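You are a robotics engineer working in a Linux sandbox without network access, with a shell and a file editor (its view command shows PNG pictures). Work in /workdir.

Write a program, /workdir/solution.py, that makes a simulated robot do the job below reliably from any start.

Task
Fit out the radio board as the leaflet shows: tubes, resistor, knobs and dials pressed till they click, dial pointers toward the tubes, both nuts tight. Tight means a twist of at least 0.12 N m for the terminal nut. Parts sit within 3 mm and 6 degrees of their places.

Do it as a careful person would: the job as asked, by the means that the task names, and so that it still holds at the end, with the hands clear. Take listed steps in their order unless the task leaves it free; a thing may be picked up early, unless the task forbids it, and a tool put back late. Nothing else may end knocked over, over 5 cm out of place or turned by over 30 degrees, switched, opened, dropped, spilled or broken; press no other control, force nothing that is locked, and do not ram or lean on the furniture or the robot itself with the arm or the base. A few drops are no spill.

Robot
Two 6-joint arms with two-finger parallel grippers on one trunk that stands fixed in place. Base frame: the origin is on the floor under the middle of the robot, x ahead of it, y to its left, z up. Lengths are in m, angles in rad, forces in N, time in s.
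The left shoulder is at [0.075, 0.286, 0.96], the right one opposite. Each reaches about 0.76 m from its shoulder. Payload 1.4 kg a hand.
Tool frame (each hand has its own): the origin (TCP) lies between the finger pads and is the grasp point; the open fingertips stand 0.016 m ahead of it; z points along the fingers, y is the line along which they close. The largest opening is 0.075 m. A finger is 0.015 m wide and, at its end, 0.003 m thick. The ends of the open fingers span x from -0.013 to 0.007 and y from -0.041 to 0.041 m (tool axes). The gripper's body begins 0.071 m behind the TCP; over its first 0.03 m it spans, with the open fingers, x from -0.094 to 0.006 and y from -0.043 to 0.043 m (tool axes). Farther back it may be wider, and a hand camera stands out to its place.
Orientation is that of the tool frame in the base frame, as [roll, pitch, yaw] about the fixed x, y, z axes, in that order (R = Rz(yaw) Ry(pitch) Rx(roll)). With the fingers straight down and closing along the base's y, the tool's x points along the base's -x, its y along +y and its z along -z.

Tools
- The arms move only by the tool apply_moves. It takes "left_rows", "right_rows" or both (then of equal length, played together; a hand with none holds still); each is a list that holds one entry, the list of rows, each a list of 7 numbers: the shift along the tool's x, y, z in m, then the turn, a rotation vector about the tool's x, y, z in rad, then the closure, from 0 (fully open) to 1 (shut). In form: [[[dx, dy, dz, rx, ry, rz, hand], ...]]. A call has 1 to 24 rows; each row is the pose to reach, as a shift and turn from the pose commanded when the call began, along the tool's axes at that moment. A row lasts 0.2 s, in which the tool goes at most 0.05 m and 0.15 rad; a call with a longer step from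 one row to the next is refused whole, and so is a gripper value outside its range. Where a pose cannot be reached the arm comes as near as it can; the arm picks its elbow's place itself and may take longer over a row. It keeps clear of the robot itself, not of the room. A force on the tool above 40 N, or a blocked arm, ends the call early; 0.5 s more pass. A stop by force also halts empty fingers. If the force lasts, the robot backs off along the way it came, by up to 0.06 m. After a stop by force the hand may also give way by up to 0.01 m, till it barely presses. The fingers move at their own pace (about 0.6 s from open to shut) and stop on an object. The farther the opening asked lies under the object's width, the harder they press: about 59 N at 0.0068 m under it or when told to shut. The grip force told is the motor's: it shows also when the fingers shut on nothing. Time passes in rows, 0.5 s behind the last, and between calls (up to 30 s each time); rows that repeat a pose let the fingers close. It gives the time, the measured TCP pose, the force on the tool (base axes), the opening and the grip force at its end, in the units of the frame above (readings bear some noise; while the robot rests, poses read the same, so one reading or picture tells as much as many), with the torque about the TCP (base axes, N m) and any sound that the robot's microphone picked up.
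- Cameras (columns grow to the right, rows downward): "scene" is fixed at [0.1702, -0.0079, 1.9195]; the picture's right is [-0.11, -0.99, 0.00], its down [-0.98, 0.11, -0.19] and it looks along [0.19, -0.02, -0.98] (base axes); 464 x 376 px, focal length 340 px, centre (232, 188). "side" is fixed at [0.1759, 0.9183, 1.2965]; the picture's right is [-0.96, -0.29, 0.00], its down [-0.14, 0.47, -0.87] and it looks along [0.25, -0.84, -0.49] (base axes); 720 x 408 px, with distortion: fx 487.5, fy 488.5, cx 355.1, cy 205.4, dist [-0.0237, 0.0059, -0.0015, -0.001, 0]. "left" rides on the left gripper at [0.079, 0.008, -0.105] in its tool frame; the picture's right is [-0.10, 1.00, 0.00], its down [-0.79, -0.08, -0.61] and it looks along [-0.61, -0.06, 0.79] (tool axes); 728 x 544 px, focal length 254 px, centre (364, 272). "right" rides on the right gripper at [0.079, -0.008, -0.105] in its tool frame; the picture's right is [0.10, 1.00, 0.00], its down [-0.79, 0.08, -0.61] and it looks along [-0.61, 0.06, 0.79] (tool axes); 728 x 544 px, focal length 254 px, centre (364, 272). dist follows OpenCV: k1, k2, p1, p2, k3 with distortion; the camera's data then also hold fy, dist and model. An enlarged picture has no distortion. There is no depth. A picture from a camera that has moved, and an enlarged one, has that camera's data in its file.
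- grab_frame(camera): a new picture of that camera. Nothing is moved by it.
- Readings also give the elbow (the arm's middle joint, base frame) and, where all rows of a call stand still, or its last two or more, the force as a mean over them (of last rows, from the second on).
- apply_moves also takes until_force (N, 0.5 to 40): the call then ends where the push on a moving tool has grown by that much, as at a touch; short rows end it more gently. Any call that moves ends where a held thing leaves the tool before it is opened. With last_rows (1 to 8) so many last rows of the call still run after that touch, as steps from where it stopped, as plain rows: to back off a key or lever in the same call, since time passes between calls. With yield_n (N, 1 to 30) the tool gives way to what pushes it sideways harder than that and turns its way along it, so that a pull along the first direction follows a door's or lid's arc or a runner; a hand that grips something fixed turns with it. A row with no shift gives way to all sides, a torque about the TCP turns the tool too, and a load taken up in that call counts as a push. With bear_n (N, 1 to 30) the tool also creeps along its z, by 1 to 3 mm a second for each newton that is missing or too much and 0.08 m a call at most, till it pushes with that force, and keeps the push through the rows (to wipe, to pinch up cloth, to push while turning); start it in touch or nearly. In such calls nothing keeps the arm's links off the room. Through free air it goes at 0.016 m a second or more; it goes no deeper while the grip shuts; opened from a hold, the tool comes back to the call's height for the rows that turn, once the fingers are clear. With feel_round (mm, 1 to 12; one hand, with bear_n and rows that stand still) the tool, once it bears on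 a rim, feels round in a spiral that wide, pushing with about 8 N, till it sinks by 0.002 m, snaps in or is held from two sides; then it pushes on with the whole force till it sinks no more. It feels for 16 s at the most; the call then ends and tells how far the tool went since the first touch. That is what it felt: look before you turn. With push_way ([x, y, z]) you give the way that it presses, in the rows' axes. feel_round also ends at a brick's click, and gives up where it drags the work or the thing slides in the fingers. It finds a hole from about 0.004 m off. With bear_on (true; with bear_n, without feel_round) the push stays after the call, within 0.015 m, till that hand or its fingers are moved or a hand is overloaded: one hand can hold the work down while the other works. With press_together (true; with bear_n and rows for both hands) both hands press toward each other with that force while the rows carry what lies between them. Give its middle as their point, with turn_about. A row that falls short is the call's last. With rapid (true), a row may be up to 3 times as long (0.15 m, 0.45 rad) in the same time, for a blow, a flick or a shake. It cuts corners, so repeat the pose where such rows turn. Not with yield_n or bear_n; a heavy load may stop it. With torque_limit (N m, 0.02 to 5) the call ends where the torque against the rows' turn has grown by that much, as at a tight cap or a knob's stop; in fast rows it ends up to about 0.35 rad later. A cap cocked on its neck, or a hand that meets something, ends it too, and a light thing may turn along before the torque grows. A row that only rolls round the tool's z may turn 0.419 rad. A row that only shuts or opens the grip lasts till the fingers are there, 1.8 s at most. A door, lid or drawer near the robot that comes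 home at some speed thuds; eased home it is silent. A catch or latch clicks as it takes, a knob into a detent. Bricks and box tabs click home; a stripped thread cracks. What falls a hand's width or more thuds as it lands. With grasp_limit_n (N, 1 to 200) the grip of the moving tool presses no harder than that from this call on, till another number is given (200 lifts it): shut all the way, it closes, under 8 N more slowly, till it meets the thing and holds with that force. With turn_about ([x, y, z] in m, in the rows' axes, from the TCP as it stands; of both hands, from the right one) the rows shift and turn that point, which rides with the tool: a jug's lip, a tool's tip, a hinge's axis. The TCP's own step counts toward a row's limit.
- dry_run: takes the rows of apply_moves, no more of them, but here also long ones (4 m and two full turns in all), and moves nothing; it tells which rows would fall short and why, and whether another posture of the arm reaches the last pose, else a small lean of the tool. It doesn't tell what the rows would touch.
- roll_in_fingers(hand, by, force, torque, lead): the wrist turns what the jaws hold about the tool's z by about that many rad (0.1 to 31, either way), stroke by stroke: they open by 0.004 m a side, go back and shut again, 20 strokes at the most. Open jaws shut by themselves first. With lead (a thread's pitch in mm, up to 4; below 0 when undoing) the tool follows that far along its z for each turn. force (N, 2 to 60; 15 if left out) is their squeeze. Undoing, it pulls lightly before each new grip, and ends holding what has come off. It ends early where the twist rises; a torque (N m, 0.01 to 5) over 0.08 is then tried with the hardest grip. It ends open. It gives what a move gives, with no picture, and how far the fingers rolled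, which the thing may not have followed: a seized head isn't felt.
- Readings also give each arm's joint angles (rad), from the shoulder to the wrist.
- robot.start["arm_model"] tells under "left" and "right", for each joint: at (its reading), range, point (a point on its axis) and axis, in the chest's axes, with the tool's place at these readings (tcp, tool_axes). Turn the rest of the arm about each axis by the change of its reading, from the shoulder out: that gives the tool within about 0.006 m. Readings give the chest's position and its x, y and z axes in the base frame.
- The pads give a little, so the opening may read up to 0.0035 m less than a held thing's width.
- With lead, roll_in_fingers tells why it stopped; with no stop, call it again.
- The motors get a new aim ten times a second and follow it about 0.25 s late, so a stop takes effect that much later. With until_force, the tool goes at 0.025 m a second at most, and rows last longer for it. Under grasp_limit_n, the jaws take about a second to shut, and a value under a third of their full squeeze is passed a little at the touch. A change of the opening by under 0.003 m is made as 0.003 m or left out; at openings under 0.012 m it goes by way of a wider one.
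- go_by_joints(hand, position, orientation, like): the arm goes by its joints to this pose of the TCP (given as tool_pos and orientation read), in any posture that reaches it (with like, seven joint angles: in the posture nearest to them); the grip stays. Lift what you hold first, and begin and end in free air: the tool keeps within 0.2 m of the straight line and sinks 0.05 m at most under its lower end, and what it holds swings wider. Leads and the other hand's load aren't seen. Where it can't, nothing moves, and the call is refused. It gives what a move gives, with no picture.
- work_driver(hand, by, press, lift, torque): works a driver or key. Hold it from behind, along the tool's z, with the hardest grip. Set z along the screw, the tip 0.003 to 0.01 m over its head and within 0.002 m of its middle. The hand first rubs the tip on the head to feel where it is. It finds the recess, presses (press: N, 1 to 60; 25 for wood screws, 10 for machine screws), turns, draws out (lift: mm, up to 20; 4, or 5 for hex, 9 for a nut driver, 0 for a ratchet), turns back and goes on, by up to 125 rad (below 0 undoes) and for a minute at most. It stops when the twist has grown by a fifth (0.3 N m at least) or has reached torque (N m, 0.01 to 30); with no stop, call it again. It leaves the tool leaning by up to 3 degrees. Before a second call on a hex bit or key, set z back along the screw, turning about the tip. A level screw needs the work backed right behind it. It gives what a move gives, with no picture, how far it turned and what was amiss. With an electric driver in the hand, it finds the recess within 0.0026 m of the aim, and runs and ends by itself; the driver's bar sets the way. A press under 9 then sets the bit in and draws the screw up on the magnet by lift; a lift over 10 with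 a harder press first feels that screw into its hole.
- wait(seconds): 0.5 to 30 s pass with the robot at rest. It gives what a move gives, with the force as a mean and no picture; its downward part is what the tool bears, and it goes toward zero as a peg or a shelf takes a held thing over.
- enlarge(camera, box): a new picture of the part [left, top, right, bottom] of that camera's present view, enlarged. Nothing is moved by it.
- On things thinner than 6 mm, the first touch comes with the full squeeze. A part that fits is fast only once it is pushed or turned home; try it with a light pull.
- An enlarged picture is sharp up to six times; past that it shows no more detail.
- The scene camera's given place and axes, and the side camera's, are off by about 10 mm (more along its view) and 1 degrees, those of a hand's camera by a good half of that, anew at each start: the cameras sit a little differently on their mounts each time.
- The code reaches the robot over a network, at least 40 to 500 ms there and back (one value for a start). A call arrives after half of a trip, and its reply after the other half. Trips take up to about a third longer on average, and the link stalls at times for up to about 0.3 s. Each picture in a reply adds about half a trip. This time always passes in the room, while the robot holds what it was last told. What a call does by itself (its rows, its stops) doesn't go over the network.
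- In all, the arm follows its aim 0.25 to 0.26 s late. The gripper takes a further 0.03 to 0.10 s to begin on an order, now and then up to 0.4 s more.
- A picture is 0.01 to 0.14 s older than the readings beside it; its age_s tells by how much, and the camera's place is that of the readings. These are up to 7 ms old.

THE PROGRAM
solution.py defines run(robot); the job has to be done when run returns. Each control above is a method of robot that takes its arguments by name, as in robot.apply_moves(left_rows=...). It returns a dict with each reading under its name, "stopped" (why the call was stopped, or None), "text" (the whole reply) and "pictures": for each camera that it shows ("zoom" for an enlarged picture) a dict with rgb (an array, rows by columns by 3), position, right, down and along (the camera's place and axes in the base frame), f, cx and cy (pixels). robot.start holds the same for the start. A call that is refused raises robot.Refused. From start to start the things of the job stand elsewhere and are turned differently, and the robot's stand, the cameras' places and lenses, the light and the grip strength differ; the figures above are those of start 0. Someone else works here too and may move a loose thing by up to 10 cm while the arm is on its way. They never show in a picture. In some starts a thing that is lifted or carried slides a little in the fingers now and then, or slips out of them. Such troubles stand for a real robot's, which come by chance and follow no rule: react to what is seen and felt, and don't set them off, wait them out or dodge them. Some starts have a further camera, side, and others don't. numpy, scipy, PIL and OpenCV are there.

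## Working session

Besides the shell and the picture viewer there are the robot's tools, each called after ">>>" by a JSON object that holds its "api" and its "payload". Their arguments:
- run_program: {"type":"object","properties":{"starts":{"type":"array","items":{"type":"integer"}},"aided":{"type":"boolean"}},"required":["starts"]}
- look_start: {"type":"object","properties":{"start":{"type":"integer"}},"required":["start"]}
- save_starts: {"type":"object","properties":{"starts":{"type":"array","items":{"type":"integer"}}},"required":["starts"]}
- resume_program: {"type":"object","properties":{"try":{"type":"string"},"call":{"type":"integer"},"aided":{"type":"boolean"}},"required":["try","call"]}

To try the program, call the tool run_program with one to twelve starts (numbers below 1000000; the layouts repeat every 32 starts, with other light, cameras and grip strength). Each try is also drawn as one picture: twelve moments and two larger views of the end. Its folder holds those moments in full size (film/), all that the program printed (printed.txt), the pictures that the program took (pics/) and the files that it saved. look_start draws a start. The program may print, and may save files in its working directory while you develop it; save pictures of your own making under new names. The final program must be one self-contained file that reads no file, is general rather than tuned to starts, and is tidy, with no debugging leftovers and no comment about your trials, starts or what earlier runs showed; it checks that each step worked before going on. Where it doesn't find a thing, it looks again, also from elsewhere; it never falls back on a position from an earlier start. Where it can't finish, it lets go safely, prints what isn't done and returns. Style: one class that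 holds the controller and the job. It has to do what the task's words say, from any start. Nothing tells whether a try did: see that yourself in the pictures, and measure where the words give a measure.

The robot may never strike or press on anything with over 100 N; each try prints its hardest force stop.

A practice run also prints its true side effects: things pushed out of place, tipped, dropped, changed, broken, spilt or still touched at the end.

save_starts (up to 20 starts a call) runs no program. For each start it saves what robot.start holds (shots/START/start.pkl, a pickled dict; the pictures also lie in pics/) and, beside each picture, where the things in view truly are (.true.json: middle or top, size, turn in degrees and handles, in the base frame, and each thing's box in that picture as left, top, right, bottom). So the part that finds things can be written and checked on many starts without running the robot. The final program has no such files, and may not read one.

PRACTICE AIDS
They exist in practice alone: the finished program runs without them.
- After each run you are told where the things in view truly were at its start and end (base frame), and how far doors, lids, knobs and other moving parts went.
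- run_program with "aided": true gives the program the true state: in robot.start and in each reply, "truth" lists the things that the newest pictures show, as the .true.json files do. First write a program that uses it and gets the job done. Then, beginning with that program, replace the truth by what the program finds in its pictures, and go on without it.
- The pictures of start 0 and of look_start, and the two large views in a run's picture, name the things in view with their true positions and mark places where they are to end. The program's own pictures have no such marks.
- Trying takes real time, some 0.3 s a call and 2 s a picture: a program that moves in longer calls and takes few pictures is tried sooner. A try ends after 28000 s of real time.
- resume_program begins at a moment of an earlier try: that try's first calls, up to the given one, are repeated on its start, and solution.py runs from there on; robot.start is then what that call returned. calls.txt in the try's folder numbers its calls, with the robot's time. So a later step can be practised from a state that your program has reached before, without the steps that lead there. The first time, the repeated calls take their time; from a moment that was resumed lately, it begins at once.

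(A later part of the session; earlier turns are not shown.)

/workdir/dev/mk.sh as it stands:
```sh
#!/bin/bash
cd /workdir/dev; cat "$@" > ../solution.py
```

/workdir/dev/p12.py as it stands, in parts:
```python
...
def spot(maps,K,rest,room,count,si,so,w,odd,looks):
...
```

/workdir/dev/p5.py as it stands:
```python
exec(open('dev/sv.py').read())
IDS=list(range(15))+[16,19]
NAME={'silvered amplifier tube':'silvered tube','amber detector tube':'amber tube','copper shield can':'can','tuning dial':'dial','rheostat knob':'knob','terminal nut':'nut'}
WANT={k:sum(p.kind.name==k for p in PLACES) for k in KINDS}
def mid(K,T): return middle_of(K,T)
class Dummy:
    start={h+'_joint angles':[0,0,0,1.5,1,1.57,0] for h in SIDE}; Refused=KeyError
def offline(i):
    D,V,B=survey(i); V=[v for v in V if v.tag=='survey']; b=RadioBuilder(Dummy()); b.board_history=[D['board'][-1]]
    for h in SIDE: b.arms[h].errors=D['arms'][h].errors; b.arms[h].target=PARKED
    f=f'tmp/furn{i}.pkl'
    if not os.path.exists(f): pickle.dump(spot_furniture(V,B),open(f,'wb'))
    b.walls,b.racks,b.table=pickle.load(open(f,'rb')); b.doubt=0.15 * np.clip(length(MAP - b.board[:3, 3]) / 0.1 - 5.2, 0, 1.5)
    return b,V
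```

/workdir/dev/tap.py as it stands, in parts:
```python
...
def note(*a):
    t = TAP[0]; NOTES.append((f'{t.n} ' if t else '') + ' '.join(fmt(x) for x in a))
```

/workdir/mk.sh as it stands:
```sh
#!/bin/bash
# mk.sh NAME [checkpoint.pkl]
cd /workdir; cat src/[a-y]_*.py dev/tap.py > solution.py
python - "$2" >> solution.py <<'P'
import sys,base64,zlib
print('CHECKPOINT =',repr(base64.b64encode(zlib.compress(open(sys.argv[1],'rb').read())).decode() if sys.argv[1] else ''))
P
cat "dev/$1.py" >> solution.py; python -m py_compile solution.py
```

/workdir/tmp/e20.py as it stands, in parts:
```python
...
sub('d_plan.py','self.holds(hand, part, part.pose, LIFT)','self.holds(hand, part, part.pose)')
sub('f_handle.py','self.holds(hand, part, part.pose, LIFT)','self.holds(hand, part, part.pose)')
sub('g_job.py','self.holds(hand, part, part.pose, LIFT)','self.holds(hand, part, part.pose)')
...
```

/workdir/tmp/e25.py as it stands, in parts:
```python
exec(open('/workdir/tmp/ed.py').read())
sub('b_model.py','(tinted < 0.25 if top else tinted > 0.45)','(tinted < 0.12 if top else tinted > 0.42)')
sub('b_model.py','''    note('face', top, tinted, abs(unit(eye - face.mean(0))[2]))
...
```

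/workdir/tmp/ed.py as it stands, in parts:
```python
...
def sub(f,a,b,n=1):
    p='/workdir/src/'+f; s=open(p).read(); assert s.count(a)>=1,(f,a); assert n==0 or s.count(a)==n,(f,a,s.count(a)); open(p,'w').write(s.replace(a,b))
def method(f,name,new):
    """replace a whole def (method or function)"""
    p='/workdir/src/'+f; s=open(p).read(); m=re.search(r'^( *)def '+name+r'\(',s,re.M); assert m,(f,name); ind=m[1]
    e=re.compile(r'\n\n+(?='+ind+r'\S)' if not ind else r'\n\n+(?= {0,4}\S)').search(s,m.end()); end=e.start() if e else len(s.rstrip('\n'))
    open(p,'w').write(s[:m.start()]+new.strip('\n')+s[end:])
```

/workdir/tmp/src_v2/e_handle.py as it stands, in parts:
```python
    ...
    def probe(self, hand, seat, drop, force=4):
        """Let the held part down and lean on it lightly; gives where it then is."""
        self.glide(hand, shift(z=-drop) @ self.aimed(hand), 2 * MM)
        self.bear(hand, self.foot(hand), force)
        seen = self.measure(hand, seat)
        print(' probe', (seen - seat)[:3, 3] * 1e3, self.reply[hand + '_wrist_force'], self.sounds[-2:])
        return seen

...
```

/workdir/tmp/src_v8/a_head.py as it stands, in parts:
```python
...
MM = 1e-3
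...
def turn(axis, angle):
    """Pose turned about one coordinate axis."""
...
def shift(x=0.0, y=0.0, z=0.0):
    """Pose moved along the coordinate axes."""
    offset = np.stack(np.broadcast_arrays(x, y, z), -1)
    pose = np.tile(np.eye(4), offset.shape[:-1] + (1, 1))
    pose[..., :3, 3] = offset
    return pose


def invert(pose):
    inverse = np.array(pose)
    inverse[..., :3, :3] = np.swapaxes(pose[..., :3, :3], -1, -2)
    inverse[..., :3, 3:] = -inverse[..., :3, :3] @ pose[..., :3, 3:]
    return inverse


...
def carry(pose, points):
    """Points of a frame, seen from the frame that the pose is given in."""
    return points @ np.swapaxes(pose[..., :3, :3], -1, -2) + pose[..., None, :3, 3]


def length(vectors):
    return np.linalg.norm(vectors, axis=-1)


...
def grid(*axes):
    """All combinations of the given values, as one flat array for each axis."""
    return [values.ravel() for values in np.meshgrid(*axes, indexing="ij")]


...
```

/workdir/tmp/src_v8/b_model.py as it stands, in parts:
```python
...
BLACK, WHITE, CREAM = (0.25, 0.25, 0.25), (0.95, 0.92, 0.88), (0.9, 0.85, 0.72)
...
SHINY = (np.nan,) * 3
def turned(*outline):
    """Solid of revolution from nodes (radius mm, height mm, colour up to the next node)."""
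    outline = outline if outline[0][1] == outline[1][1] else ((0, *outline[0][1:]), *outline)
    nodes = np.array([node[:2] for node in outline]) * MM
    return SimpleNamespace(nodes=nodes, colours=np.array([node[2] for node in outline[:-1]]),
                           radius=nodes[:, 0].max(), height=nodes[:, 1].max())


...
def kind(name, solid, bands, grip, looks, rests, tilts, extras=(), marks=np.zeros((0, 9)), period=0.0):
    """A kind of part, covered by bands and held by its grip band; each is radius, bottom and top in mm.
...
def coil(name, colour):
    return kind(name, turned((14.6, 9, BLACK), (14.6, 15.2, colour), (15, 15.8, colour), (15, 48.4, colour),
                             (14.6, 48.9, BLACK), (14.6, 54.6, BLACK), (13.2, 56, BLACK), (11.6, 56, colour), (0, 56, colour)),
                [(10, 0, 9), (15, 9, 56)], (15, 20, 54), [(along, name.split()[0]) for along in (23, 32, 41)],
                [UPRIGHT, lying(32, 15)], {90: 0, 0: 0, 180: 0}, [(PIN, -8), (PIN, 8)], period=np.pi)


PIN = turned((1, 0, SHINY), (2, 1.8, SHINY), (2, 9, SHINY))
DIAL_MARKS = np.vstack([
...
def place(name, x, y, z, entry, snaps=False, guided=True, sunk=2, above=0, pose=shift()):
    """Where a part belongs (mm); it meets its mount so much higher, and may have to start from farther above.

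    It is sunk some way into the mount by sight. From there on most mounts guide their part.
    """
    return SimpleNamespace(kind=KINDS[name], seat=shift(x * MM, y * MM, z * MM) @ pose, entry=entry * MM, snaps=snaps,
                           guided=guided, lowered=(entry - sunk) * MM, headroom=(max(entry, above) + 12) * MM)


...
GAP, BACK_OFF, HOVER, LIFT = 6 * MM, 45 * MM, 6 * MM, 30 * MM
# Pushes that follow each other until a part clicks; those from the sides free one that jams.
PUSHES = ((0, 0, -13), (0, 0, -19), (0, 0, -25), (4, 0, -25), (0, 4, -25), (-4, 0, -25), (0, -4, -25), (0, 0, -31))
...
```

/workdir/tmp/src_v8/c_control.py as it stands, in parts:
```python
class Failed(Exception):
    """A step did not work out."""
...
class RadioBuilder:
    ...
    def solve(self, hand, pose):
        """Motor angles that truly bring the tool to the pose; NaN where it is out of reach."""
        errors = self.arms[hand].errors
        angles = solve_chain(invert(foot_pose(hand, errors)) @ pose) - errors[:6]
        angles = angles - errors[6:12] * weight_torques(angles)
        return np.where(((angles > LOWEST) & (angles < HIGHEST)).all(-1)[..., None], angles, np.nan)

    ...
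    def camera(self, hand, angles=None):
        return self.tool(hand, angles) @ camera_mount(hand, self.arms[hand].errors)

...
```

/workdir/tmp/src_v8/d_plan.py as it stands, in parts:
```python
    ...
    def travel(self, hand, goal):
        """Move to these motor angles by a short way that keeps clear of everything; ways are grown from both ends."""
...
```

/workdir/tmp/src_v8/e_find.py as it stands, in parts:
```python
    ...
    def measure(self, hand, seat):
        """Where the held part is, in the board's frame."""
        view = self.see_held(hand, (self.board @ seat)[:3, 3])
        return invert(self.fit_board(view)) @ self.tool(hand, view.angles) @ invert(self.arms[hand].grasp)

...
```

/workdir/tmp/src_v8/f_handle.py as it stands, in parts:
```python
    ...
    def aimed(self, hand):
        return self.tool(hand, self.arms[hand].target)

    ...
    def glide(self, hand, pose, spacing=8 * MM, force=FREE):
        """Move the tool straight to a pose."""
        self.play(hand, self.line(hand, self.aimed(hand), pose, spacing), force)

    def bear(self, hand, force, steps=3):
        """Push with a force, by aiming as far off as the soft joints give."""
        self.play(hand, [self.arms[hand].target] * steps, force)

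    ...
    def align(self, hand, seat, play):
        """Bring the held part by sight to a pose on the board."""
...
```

```bash
cd /workdir && python - <<'E'
exec(open('/workdir/tmp/ed.py').read())
sub('b_model.py','''    return kind(name, turned((14.6, 9, BLACK), (14.6, 15.2, colour), (15, 15.8, colour), (15, 48.4, colour),
                             (14.6, 48.9, BLACK), (14.6, 54.6, BLACK), (13.2, 56, BLACK), (11.6, 56, colour), (0, 56, colour)),''',
'''    return kind(name, turned((14.8, 8.5, BLACK), (14.8, 14.7, colour), (15.3, 15.3, colour), (15.3, 48.6, colour),
                             (14.8, 49.1, BLACK), (14.8, 54.8, BLACK), (13.4, 56.2, BLACK), (11.8, 56.2, colour),
                             (0, 56.2, colour)),''')
sub('b_model.py','(2, 1.8, SHINY), (2, 9, SHINY))','(2, 1.8, SHINY), (2, 8.5, SHINY))')
sub('b_model.py','''guided=guided, lowered=(entry - sunk) * MM, headroom=(max(entry, above) + 12) * MM)''',
'''guided=guided, lowered=(entry - sunk) * MM, headroom=(max(entry, above) + 12) * MM,
                           biting=(entry - 1.3) * MM, caught=(entry - max(2.5, 0.32 * entry)) * MM)''')
sub('b_model.py','''    It is sunk some way into the mount by sight. From there on most mounts guide their part.''',
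'''    It is sunk some way into the mount by sight. From there on most mounts guide their part:
    they bite below one height and have caught it for sure below another.''')
sub('b_model.py','''# Pushes that follow''','''# Where a mount may truly lie from where it is seen, along and across the line of sight, and how likely that is.
AIMS = np.array(grid(np.linspace(-3, 3, 13), np.linspace(-1.5, 1.5, 7), (0,))).T * MM
CHANCES = np.exp(-0.5 * length(AIMS / (1.6 * MM, 0.7 * MM, 1)) ** 2)
# Pushes that follow''')
method('f_handle.py','enter','''    def probe(self, hand, spot, seat):
        """Bear on a mount with the held part, harder if it only just bites; gives how far it is off its seat."""
        for push in (4, 10):
            if spot.guided:
                self.bear(hand, (0, 0, -push), 4)
            miss = (self.measure(hand, seat) - seat)[:3, 3]
            note(' probe', miss * 1e3, self.reply[hand + '_wrist_force'], push)
            if not (spot.guided and spot.caught <= miss[2] < spot.biting):
                break
        return miss

    def enter(self, hand, spot, seat):
        """Lower the held part into its mount; where it lands beside it, lift it and try the likeliest spot left."""
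        self.travel(hand, self.solve(hand, self.board @ shift(z=spot.headroom) @ seat @ self.arms[hand].grasp))
        if spot.headroom > spot.entry + 20 * MM:
            self.align(hand, shift(z=spot.headroom) @ seat, 2.5 * MM)
        self.glide(hand, shift(z=spot.entry + HOVER - spot.headroom) @ self.aimed(hand))
        sight = (seat - invert(self.board) @ self.camera(hand))[:2, 3]
        aims, chances, lead = carry(turn(Z, np.arctan2(sight[1], sight[0])), AIMS)[:, :2], CHANCES, np.zeros(2)
        for _ in range(8):
            aim = aims[chances.argmax()]
            seen = self.align(hand, shift(*(aim + lead), spot.entry + HOVER) @ seat, 1 * MM)
            top = self.aimed(hand)
            self.glide(hand, shift(z=spot.lowered - (seen - seat)[2, 3]) @ top, 2 * MM)
            miss = self.probe(hand, spot, seat)
            if spot.guided and miss[2] < spot.caught and length(miss[:2]) < 4.5 * MM:
                return self.glide(hand, shift(z=-spot.lowered) @ self.aimed(hand), force=(0, 0, -4))
            if not spot.guided and miss[2] < spot.lowered + 4 * MM and length(miss[:2]) < 1.5 * MM:
                return None
            self.glide(hand, top)
            near = np.exp(-0.5 * (length(aims - miss[:2]) / MM) ** 2)
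            if spot.guided and miss[2] < spot.biting:
                chances = chances * (near + 0.05)
            else:
                chances, lead = chances * (1.1 - near), np.clip(lead + 0.6 * (aim - miss[:2]), -2.5 * MM, 2.5 * MM)
        raise Failed("it does not go into its place")
''')
E
cat src/d_plan.py
```

```text
    # Keeping clear

    def things(self, without=None):
        """Obstacles on and around the table."""
        blocks = TRUNK + self.walls + self.racks + self.reserved + [place_block(self.board, item) for item in BOARD_BLOCKS]
        return blocks + [item for part in self.parts if part is not without and part.pose is not None
                         for item in blocks_of(part.kind, part.pose)]

    def obstacles(self, hand, without=None):
        """Everything that this arm must not touch; the other one is parked whenever it moves."""
        centres, _ = self.balls(OTHER[hand], PARKED, OPENING)
        return self.things(without) + [block(shift(*centre), 0, 0, -0.065, 0.065, 0.09)
                                       for centre in centres[[0, 52, 58, 59, 63]]]

    def balls(self, hand, angles, width, load=None):
        """Centres and radii of balls that cover the arm from the forearm on, and what it carries."""
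        errors = self.arms[hand].errors
        frames = chain(angles + errors[:6] + errors[6:12] * weight_torques(angles))
        foot = foot_pose(hand, errors)
        groups = [(frames[-1], hand_balls(width))] + [(frames[k], balls) for k, balls in LINK_BALLS.items()]
        groups += [] if load is None else [(frames[-1], load)]
        return (np.concatenate([carry(foot @ frame, balls[:, :3]) for frame, balls in groups], -2),
                np.concatenate([balls[:, 3] for _, balls in groups]))

    def clearances(self, hand, angles, obstacles):
        """Room around each ball of the arm and of the part that it holds."""
        arm = self.arms[hand]
        width, load = arm.width, None
        if arm.held:
            width, balls = jaws(arm.held.kind, 0), arm.held.kind.balls
            load = np.c_[carry(invert(arm.grasp), balls[:, :3]), balls[:, 3]]
        centres, radii = self.balls(hand, angles, width, load)
        return distance_to(obstacles, centres) - radii

    def park(self, hand):
        if abs(self.arms[hand].target - PARKED).max() > 0.05:
            self.travel(hand, PARKED)

    def wander(self, hand, angles):
        """Postures near the given ones, mostly with the tool higher or drawn back."""
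        draw, count = self.random.uniform, len(angles)
        spread = draw(0.01, 0.12, count)
        shake = self.random.normal(size=(count, 6)) * spread[:, None]
        moved = self.solve(hand, shift(z=draw(0, 0.06 + spread)) @ self.tool(hand, angles) @ shift(z=-draw(0, spread))
                           @ to_pose(shake * (0.5, 0.5, 0.5, 2, 2, 2)))
        bent = np.clip(angles + shake * (2, 1, 2, 4, 4, 4) - np.outer(spread, (0, 3, 0, 0, 0, 0)), LOWEST, HIGHEST)
        return np.where(np.isnan(moved).any(1, keepdims=True), bent, moved)

    def travel(self, hand, goal):
        """Move to these motor angles by a short way that keeps clear of everything; ways are grown from both ends."""
        if np.isnan(goal).any():
            raise Failed("the goal is out of reach")
        self.park(OTHER[hand])
        ends, obstacles = np.array([self.arms[hand].target, goal]), self.obstacles(hand)
        room = self.clearances(hand, ends, obstacles)

        def is_clear(starts, stops):
            angles = np.linspace(starts, stops, 17, axis=1)[:, 1:]
            away = abs(angles[:, :, None] - ends).max(-1)[..., None]
            needed = np.minimum((room - 2 * MM + 0.03 * away).min(2), 22 * MM)
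            return (self.clearances(hand, angles, obstacles) > needed).all((1, 2))

        trees = [[end[None]] for end in ends]
        for attempt in range(16):
            tips = [np.array([way[-1] for way in tree]) for tree in trees]
            spent = [np.array([length(np.diff(way, axis=0)).sum() + 0.2 * len(way) for way in tree]) for tree in trees]
            totals = spent[0][:, None] + spent[1] + length(tips[0][:, None] - tips[1])
            pairs = np.argsort((totals * self.random.random(totals.shape) ** (attempt / 5) ** 2).ravel())[:120]
            out, back = np.unravel_index(pairs[np.argsort(totals.flat[pairs])], totals.shape)
            for k in np.flatnonzero(is_clear(tips[0][out], tips[1][back]))[:1]:
                return self.play(hand, np.vstack([trees[0][out[k]][1:], trees[1][back[k]][::-1]]))
            for tree, tip in zip(trees, tips):
                parents = self.random.integers(len(tree), size=40)
                grown = self.wander(hand, tip[parents])
                tree += [np.vstack([tree[parents[k]], grown[k]]) for k in np.flatnonzero(is_clear(tip[parents], grown))]
        raise Failed("there is no free way")

    def vantage(self, hand, point, cost, distance):
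        """Motor angles from which the camera sees the point well; cost rates the way from point to camera."""
        draw, count = self.random.uniform, 6000
        tools = pointing(outward(hand, *point[:2]) + draw(-1.6, 1.6, count), draw(-0.3, 1.1, count),
                         1.5 * draw(-1, 1, count) ** 3)
        ray = unit(np.c_[draw(-0.5, 0.5, count), draw(-0.75, -0.15, count), np.ones(count)])
        seen = carry(MOUNT[hand], ray * draw(*distance, count)[:, None])
        tools[:, :3, 3] = point - (tools[:, :3, :3] @ seen[..., None])[..., 0]
        angles, eyes = self.solve(hand, tools), (tools @ MOUNT[hand])[:, :3, 3]
        costs = cost(eyes - point) + 0.1 * length(angles - self.arms[hand].target)
        order = np.argsort(costs)[:np.isfinite(costs).sum()]
        obstacles = self.obstacles(hand)
        for first in range(0, len(order), 200):
            batch = order[first:first + 200]
            sight = point + unit(eyes[batch] - point)[:, None] * np.linspace(0.055, distance[0], 8)[:, None]
            free = ((self.clearances(hand, angles[batch], obstacles).min(1) > 25 * MM)
                    & (distance_to(obstacles, sight).min(1) > 8 * MM))
            if free.any():
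                return costs[batch[free][0]], angles[batch[free][0]], hand
        return np.inf, None, hand

    # Choosing grasps

    def rate_poses(self, hand, tools, obstacles, width, care=1.0):
        """Cost of having the tool at these poses: small where there is room and the joints are free."""
        angles, costs = self.solve(hand, tools), np.full(len(tools), np.inf)
        reached = ~np.isnan(angles).any(1)
        if reached.any():
            centres, radii = self.balls(hand, angles[reached], width)
            needed = 0.4 * MM + 0.05 * length(centres - tools[reached, None, :3, 3])
            spare = (distance_to(obstacles, centres) - radii - needed) / (2 * MM + needed)
            slack = np.minimum(angles - LOWEST, HIGHEST - angles)[reached]
            crowding = np.sqrt(np.exp(-2 * np.maximum(spare, -1)).sum(1))
            strain = 2 * np.exp(-slack / 0.1).sum(1) + (np.maximum(0.85 - angles[reached, 2], 0) / 0.17) ** 2
            costs[reached] = np.where(spare.min(1) > care - 1, crowding + strain, np.inf)
        return costs

    def rate_grasps(self, hand, part, poses, grasps, fitting):
        """Cost of taking the part from these poses or leaving it there, or else of fitting it there."""
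        tools, kind_of_part = poses @ grasps, part.kind
        costs = np.where(tools[:, 2, 2] < -0.25, 0.0, np.inf)
        others, care = self.obstacles(hand, without=part), 0.5 if self.arms[hand].held else 1.0
        stages = ((tools, GAP, 1.0), (tools @ shift(z=-BACK_OFF), GAP, 0.2), (tools @ shift(z=-BACK_OFF / 2), GAP, 0.2),
                  (shift(z=part.place.headroom if fitting else LIFT) @ tools, 0, 0.2))
        for stage, gap, weight in stages:
            alive = np.isfinite(costs)
            costs[alive] += weight * self.rate_poses(hand, stage[alive], others, jaws(kind_of_part, gap), care)
        alive = np.isfinite(costs)
        tools, held = tools[alive], invert(grasps[alive])
        # The hand's camera has to see the part, past other things and not from its end.
        eye, spine = MOUNT[hand][:3, 3], carry(held, np.outer((0.2, 0.5, 0.8), (0, 0, kind_of_part.height)))
        sight = (spine[:, :, None] + np.linspace(0.25, 0.85, 5)[:, None] * (eye - spine[:, :, None])).reshape(-1, 15, 3)
        hidden = (distance_to(others, carry(tools, sight)) < 4 * MM).reshape(-1, 3, 5).any(2).mean(1)
        facing = (unit(eye - held[:, :3, 3]) * held[:, :3, 2]).sum(1)
        costs[alive] += 9 * hidden ** 2 + np.interp(facing, (0.9, 0.97), (0, 80 * kind_of_part.height if fitting else 1))
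        if fitting and len(kind_of_part.marks):
            costs[alive] += np.interp(facing, (0.37, 0.5), (1.2, 0))
        if fitting and part.place.snaps:
            # Pressing aims the soft arm well past the seat, and that aim has to be clear of the trunk.
            room = gap_to(TRUNK, carry(tools, HAND_BALLS[:, :3])) - HAND_BALLS[:, 3]
            costs[alive] += np.maximum(25 * MM - room.min(1), 0) / (4 * MM)
        return costs

    def holds(self, hand, part, pose, fitting=False):
        """Grasps that this hand can take on the part at the pose, with their costs."""
        values, found = self.random.random((30000, 5)), []
        for _ in range(3):
            grasps, contact = to_grasps(part.kind, values)
            wanted = min(13 * MM, 0.9 * np.ptp(part.kind.grip[1:]))
            costs = np.where(contact > 0.3 * wanted, 2.5 * np.maximum(1 - contact / wanted, 0), np.inf)
            alive = np.flatnonzero(np.isfinite(costs) & ((pose @ grasps)[:, 2, 2] < -0.25))
            alive = alive[~np.isnan(self.solve(hand, pose @ grasps[alive])).any(1)][:2500]
            balls = hand_balls(jaws(part.kind, GAP))
            own = distance_to(blocks_of(part.kind, shift(z=2)), carry(shift(z=2) @ grasps[alive], balls[:, :3]))
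            alive = alive[(own - balls[:, 3]).min(1) > 1.5 * MM]
            costs = costs[alive] + self.rate_grasps(hand, part, pose, grasps[alive], fitting)
            good = np.isfinite(costs)
            found.append((grasps[alive][good], costs[good]))
            if good.sum() > 500 or not len(alive):
                break
            values = self.random.choice(values[alive][good | ~good.any()], 6000) + self.random.normal(size=(6000, 5)) * (
                0.15, 0.02, 0.015, 0.15, 0.15)
            values = np.where(np.arange(5) == 1, values % 1, np.clip(values, 0, 1))
        return tuple(np.concatenate(column) for column in zip(*found))

    def best_at(self, hand, part, holds, poses, count, fitting=False):
        """For each pose, the best of these holds there: its cost in all, the grasp and the part's turn."""
        grasps, costs = holds
        if not len(costs):
            return np.full(len(poses), np.inf), poses, poses
        odds = np.exp(-(costs - costs.min()) / 1.5)
        chosen = self.random.choice(len(costs), len(poses) * count, p=odds / odds.sum())
        spins, period = self.random.uniform(0, 2 * np.pi, len(chosen)), part.kind.period
        spun = np.repeat(poses, count, 0) @ turn(Z, period * np.round(spins / period) if period else spins)
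        totals = costs[chosen] + self.rate_grasps(hand, part, spun, grasps[chosen], fitting)
        best = totals.reshape(-1, count).argmin(1) + count * np.arange(len(poses))
        return totals[best], grasps[chosen][best], spun[best]

    def stopovers(self, part):
        """Poses in which the part can be left on the bare table, and the cost of going on from each to its seat.

        Some are tipped, so that the part settles into a rest that the hand could not turn it to.
        """
        draw, kind_of_part, places, rests = self.random.uniform, part.kind, [], []
        inner = cv2.erode(np.uint8(self.table), np.ones((41, 41))) > 0
        for tilt, leeway in kind_of_part.tilts[kind_of_part.tilts[:, 0] < np.pi]:
            spots = self.random.choice(MAP[inner & (abs(MAP_Y) < 0.48) & (MAP_X < 0.62)], 12000)
            spots = shift(*spots.T) @ turn(Z, draw(0, 7, len(spots)))
            balls = carry(spots @ laid(kind_of_part, tilt), kind_of_part.balls[:, :3])
            room = gap_to(self.things(part), balls) - kind_of_part.balls[:, 3]
            places += list(spots[room.min(1) > 15 * MM][:300 if tilt else 120])
            rests += [(tilt, leeway)] * (len(places) - len(rests))
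        places, (tilts, leeways), spins = np.array(places), np.array(rests).T, turn(Z, draw(0, 7, len(places)))
        poses = places @ laid(kind_of_part, tilts) @ spins
        seat = self.board @ part.place.seat
        costs = [self.best_at(hand, part, self.holds(hand, part, seat, fitting=True), poses, 120)[0] for hand in SIDE]
        # Where a second stopover is needed, it helps to lie near a good one and much like it.
        costs, roll = np.min(costs, 0), np.arctan2(poses[:, 2, 1], poses[:, 2, 0])
        apart = 3 * length(poses[:, None, :3, 2] - poses[:, :3, 2]) + 10 * length(poses[:, None, :3, 3] - poses[:, :3, 3])
        if kind_of_part.period:
            apart += 10 * abs(wrap(roll[:, None] - roll, kind_of_part.period)) * np.outer(tilts > 0, tilts > 0)
        costs = np.minimum(costs, 8 + (np.minimum(costs, 30) + apart).min(1))
        # A coil stands on its pins only just.
        costs += 8 * bool(kind_of_part.extras) * (tilts == 0)
        chosen, tips = np.tile(np.flatnonzero(leeways), 2), draw(0.3, 1, 2 * np.count_nonzero(leeways))
        tipped = places[chosen] @ laid(kind_of_part, tilts[chosen] + tips * leeways[chosen]) @ spins[chosen]
        return np.concatenate([poses, tipped]), np.r_[costs, costs[chosen] + 2 + 3 * tips ** 2]

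    def plan_pick(self, part, stopovers=None):
        """A hand and grasp that take the part to its seat, or else to one of the stopovers given with them; or None."""
        holds = {hand: self.holds(hand, part, part.pose) for hand in SIDE}

        def best(poses, onward, count, fitting=False):
            options = []
            for hand in SIDE:
                costs, grasps, _ = self.best_at(hand, part, holds[hand], poses, count, fitting)
                options.append(((costs + onward).min(), hand, grasps[np.argmin(costs + onward)]))
            return min(options, key=first_of)

        direct = (np.inf,) if stopovers else best((self.board @ part.place.seat)[None], 0, 5000, fitting=True)
        note('plan', {hand: (len(holds[hand][1]), holds[hand][1].min(initial=99)) for hand in SIDE}, 'direct', direct[:2])
        if direct[0] < 6:
            return *direct[1:], None
        stopovers = stopovers or self.stopovers(part)
        detour = best(*stopovers, 120)
        note('detour', detour[:2], stopovers[1].min())
        if np.isinf(min(direct[0], detour[0])):
            return None
        return (*direct[1:], None) if direct[0] < detour[0] + 2 else (*detour[1:], stopovers)

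    def destination(self, hand, poses, onward=0, fitting=False):
        """The best of these poses for the part as it is held now, or None if there is no room for the hand."""
        arm = self.arms[hand]
        count = 8 if arm.held.kind.period else max(60, 1000 // len(poses))
        costs, _, spun = self.best_at(hand, arm.held, (arm.grasp[None], np.zeros(1)), poses, count, fitting)
        note('destination', (costs + onward).min())
        return spun[np.argmin(costs + onward)] if np.isfinite(costs).any() else None

    def best_drag(self, hand, part):
        """Cost, hand, its pose at the part's far edge (in the part's frame) and the way to draw the part."""
        draw, count, kind_of_part, middle = self.random.uniform, 6000, part.kind, middle_of(part.kind, part.pose)
        headings = outward(hand, *middle[:2]) + 2.2 * draw(-1, 1, count) ** 3
        tools, facing = to_touches(kind_of_part, part.pose, headings, draw(0.5, 1.25, count),
                                   self.random.choice((-np.pi / 2, 0, np.pi / 2), count))
        tools = shift(*(-2 * MM * facing).T) @ tools
        ways = (turn(Z, headings + draw(-0.6, 0.6, count)) @ (-1, 0, 0, 0))[:, :3] * draw(0.025, 0.1, count)[:, None]
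        # A steep side hooks the part well, but would tip a tall one.
        costs = (40 * length((middle + ways)[:, :2] - (0.42, 0.28 * SIDE[hand])) - 3 * (facing * unit(ways)).sum(1)
                 * (1 if middle[2] - TABLE < kind_of_part.radius * 1.2 else 0))
        things, obstacles = self.things(part), self.obstacles(hand, without=part)
        now = gap_to(things, carry(part.pose, kind_of_part.balls[:, :3])) - kind_of_part.balls[:, 3]
        for stage in [shift(*(share * ways).T) for share in (0, 0.3, 0.65, 1)]:
            alive = np.isfinite(costs)
            room = gap_to(things, carry(stage[alive] @ part.pose, kind_of_part.balls[:, :3])) - kind_of_part.balls[:, 3]
            costs[alive] += np.where(room.min(1) > min(now.min() - 1 * MM, 4 * MM), 0, np.inf)
            costs[alive] += 0.4 * self.rate_poses(hand, stage[alive] @ tools[alive], obstacles, 0)
        for stage in (tools @ shift(z=-BACK_OFF), shift(*(ways + (0, 0, LIFT)).T) @ tools):
            alive = np.isfinite(costs)
            costs[alive] += 0.1 * self.rate_poses(hand, stage[alive], obstacles, 0)
        return costs.min(), hand, invert(part.pose) @ tools[costs.argmin()], ways[costs.argmin()]

    def plan_drag(self, part):
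        """The best way to draw a part out, or None; where ways are scarce, more are tried."""
        for rounds in (1, 10):
            cost, *plan = min((self.best_drag(hand, part) for hand in [*SIDE] * rounds), key=first_of)
            note('drag', cost, plan[0], describe(part.pose @ plan[1]), plan[2] * 1e3)
            if np.isfinite(cost):
                return plan
        return None
```

```bash
cd /workdir && cat dev/full.py; ./mk.sh full && (OMP_NUM_THREADS=1 timeout 500 python dev/s1.py 0 2 4 > tmp/sa.txt 2>&1 & OMP_NUM_THREADS=1 timeout 500 python dev/s1.py 5 8 11 > tmp/sb.txt 2>&1; wait); cut -c1-150 tmp/sa.txt tmp/sb.txt
```

```text
import builtins
def print(*a): note('!!', *a)
class Cap(BaseException): pass
def run(robot):
    tap, b = harness(robot); TAP[0] = tap; bugs = [0]; t0 = time.process_time()
    def flush(): open('notes.txt', 'w').write('\n'.join(NOTES) + '\n')
    def guard(f):
        def g(*a):
            if b.reply['time_s'] > 2800 or bugs[0] > 6: raise Cap()
            try: return f(*a)
            except (Failed, robot.Refused): raise
            except Exception as e:
                note('BUG', traceback.format_exc()); bugs[0] += 1; raise Failed('bug ' + repr(e))
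        return g
    review = b.review
    def reviewed():
        if all(a.held is None for a in b.arms.values()): checkpoint(tap, b)
        flush(); note('cpu', time.process_time() - t0)
        return review()
    b.review = guard(reviewed); b.fit = guard(b.fit); b.watch_table = guard(b.watch_table); b.inspect = guard(b.inspect)
    b.keep_reachable = guard(b.keep_reachable)
    if CHECKPOINT: b.take_stock = lambda: None; b.keep_reachable = lambda part: True
    try: b.build()
    except Cap: note('!! CAP'); b.finish()
    except Exception: note('BUG', traceback.format_exc())
    flush(); finish(tap, b)
    builtins.print('not done', [k for k, p in enumerate(b.parts) if not p.done], 'troubles', sum('!!' in n for n in NOTES) - 1, 'bugs', sum('BUG' in n for n in NOTES))
START 0 [ 0.43 -0.05 -1.57]
   down silvered tube left [0.29 0.22] -> [0.29 0.22] down 86.00 lean 17 to 77 cam -17 tilt -1 0.00
   down silvered tube left [0.26 0.03] -> [0.29 0.22] down 86.00 lean 19 to 59 cam -18 tilt 7 0.00
   down dial right [ 0.41 -0.51] -> [ 0.48 -0.43] down 0.00 lean 41 to -1 cam 41 tilt -0 0.00
   time 28
START 2 [ 0.46 -0.06 -1.58]
   drag silvered tube [0.73 0.23] -> [0.69 0.25] drag 9.82 left lean 58 to -2 cam 0 tilt 58 [-48.1 27.9 0.0]
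   down silvered tube left [0.69 0.25] -> [0.58 0.45] down 86.00 lean 44 to -61 cam 42 tilt 12 0.00
   down silvered tube left [0.36 0.25] -> [0.37 0.29] down 86.00 lean 10 to 55 cam 9 tilt -5 0.00
   down silvered tube left [0.72 0.42] -> [0.35 0.27] down 86.00 lean 44 to -63 cam 44 tilt -6 0.00
   down amber tube left [0.49 0.45] -> [0.37 0.3 ] down 86.00 lean 5 to -12 cam 1 tilt -5 0.00
   time 35
START 4 [ 0.46  0.05 -1.39]
   down silvered tube left [0.65 0.11] -> [ 0.35 -0.13] down 86.00 lean 43 to -67 cam 43 tilt 3 0.00
   down silvered tube left [0.67 0.29] -> [ 0.35 -0.15] down 86.00 lean 37 to -82 cam 37 tilt 1 0.00
   down silvered tube left [0.48 0.53] -> [ 0.35 -0.14] down 86.00 lean 12 to -75 cam 12 tilt -1 0.00
   down amber tube left [0.69 0.39] -> [0.36 0.46] down 86.00 lean 7 to 80 cam 7 tilt -1 0.00
   down red coil left [ 0.19 -0.14] -> [0.36 0.41] down 90.00 lean 44 to -17 cam 32 tilt 27 0.00
   drag nut [ 0.79 -0.28] -> [ 0.75 -0.31] drag 15.54 right lean 65 to 13 cam 0 tilt -65 [-47.0 -23.7 0.0]
   drag nut [ 0.75 -0.31] -> [ 0.66 -0.3 ] drag 8.38 right lean 48 to -2 cam 0 tilt 48 [-92.7 3.4 0.0]
   down dial right [ 0.39 -0.43] -> [ 0.46 -0.3 ] down 0.00 lean 45 to 44 cam 45 tilt -0 0.00
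   time 41
START 5 [ 0.31 -0.05  1.7 ]
   down silvered tube left [0.33 0.38] -> [0.32 0.44] down 86.00 lean 2 to -66 cam -2 tilt -0 0.00
   down silvered tube left [0.64 0.34] -> [0.33 0.43] down 86.00 lean 42 to 66 cam 42 tilt -1 0.00
   down amber tube left [0.56 0.06] -> [0.55 0.45] down 0.00 lean 64 to -18 cam 64 tilt 0 0.00
   down resistor right [ 0.32 -0.31] -> [ 0.52 -0.15] down 90.00 lean 1 to 81 cam -1 tilt 0 0.00
   time 31
START 8 [ 0.5   0.05 -1.56]
   down silvered tube left [0.67 0.23] -> [0.35 0.34] down 86.00 lean 8 to 108 cam 8 tilt 0 0.00
   down silvered tube left [0.64 0.56] -> [0.37 0.41] down 86.00 lean 3 to 65 cam 1 tilt -2 0.00
   drag silvered tube [0.78 0.45] -> [0.69 0.42] drag 12.47 left lean 65 to 26 cam 0 tilt -65 [-86.7 -32.5 0.0]
   down silvered tube left [0.69 0.42] -> [ 0.38 -0.2 ] down 86.00 lean 44 to -30 cam 43 tilt 7 0.00
   down amber tube left [0.32 0.21] -> [0.36 0.43] down 86.00 lean 9 to 102 cam -8 tilt 3 0.00
   drag red coil [0.68 0.07] -> [0.66 0.09] drag 13.37 left lean 39 to -21 cam 0 tilt -39 [-18.6 20.5 0.0]
   down dial right [ 0.66 -0.07] -> [ 0.39 -0.38] down 0.00 lean 48 to -80 cam 48 tilt 0 0.00
   time 42
START 11 [ 0.36 -0.03  1.57]
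   drag resistor [ 0.21 -0.19] -> [ 0.27 -0.27] drag 6.04 right lean 50 to 156 cam 0 tilt -50 [55.7 -79.2 0.0]
   down resistor right [ 0.27 -0.27] -> [ 0.3  -0.34] down 90.00 lean 19 to 119 cam -19 tilt 1 0.00
   down silvered tube left [0.36 0.39] -> [0.25 0.47] down 86.00 lean 15 to 145 cam 11 tilt 10 0.00
   down silvered tube left [0.53 0.05] -> [0.32 0.46] down 86.00 lean 14 to -41 cam 14 tilt -1 0.00
   down amber tube left [0.66 0.3 ] -> [0.57 0.28] down 86.00 lean 38 to -64 cam 38 tilt 3 0.00
   down amber tube left [0.57 0.28] -> [0.32 0.44] down 86.00 lean 3 to 64 cam 3 tilt -0 0.00
   down amber tube left [0.31 0.44] -> [ 0.53 -0.06] down 0.00 lean 60 to -87 cam 60 tilt 0 0.00
   down red coil right [0.19 0.12] -> [ 0.57 -0.34] down 90.00 lean 17 to -73 cam -14 tilt -10 0.00
   down red coil right [0.18 0.11] -> [ 0.29 -0.4 ] down 0.00 lean 45 to -115 cam -45 tilt 0 0.00
   down resistor right [ 0.3  -0.34] -> [ 0.5  -0.25] down 90.00 lean 5 to -107 cam -5 tilt 2 0.00
   time 50
```

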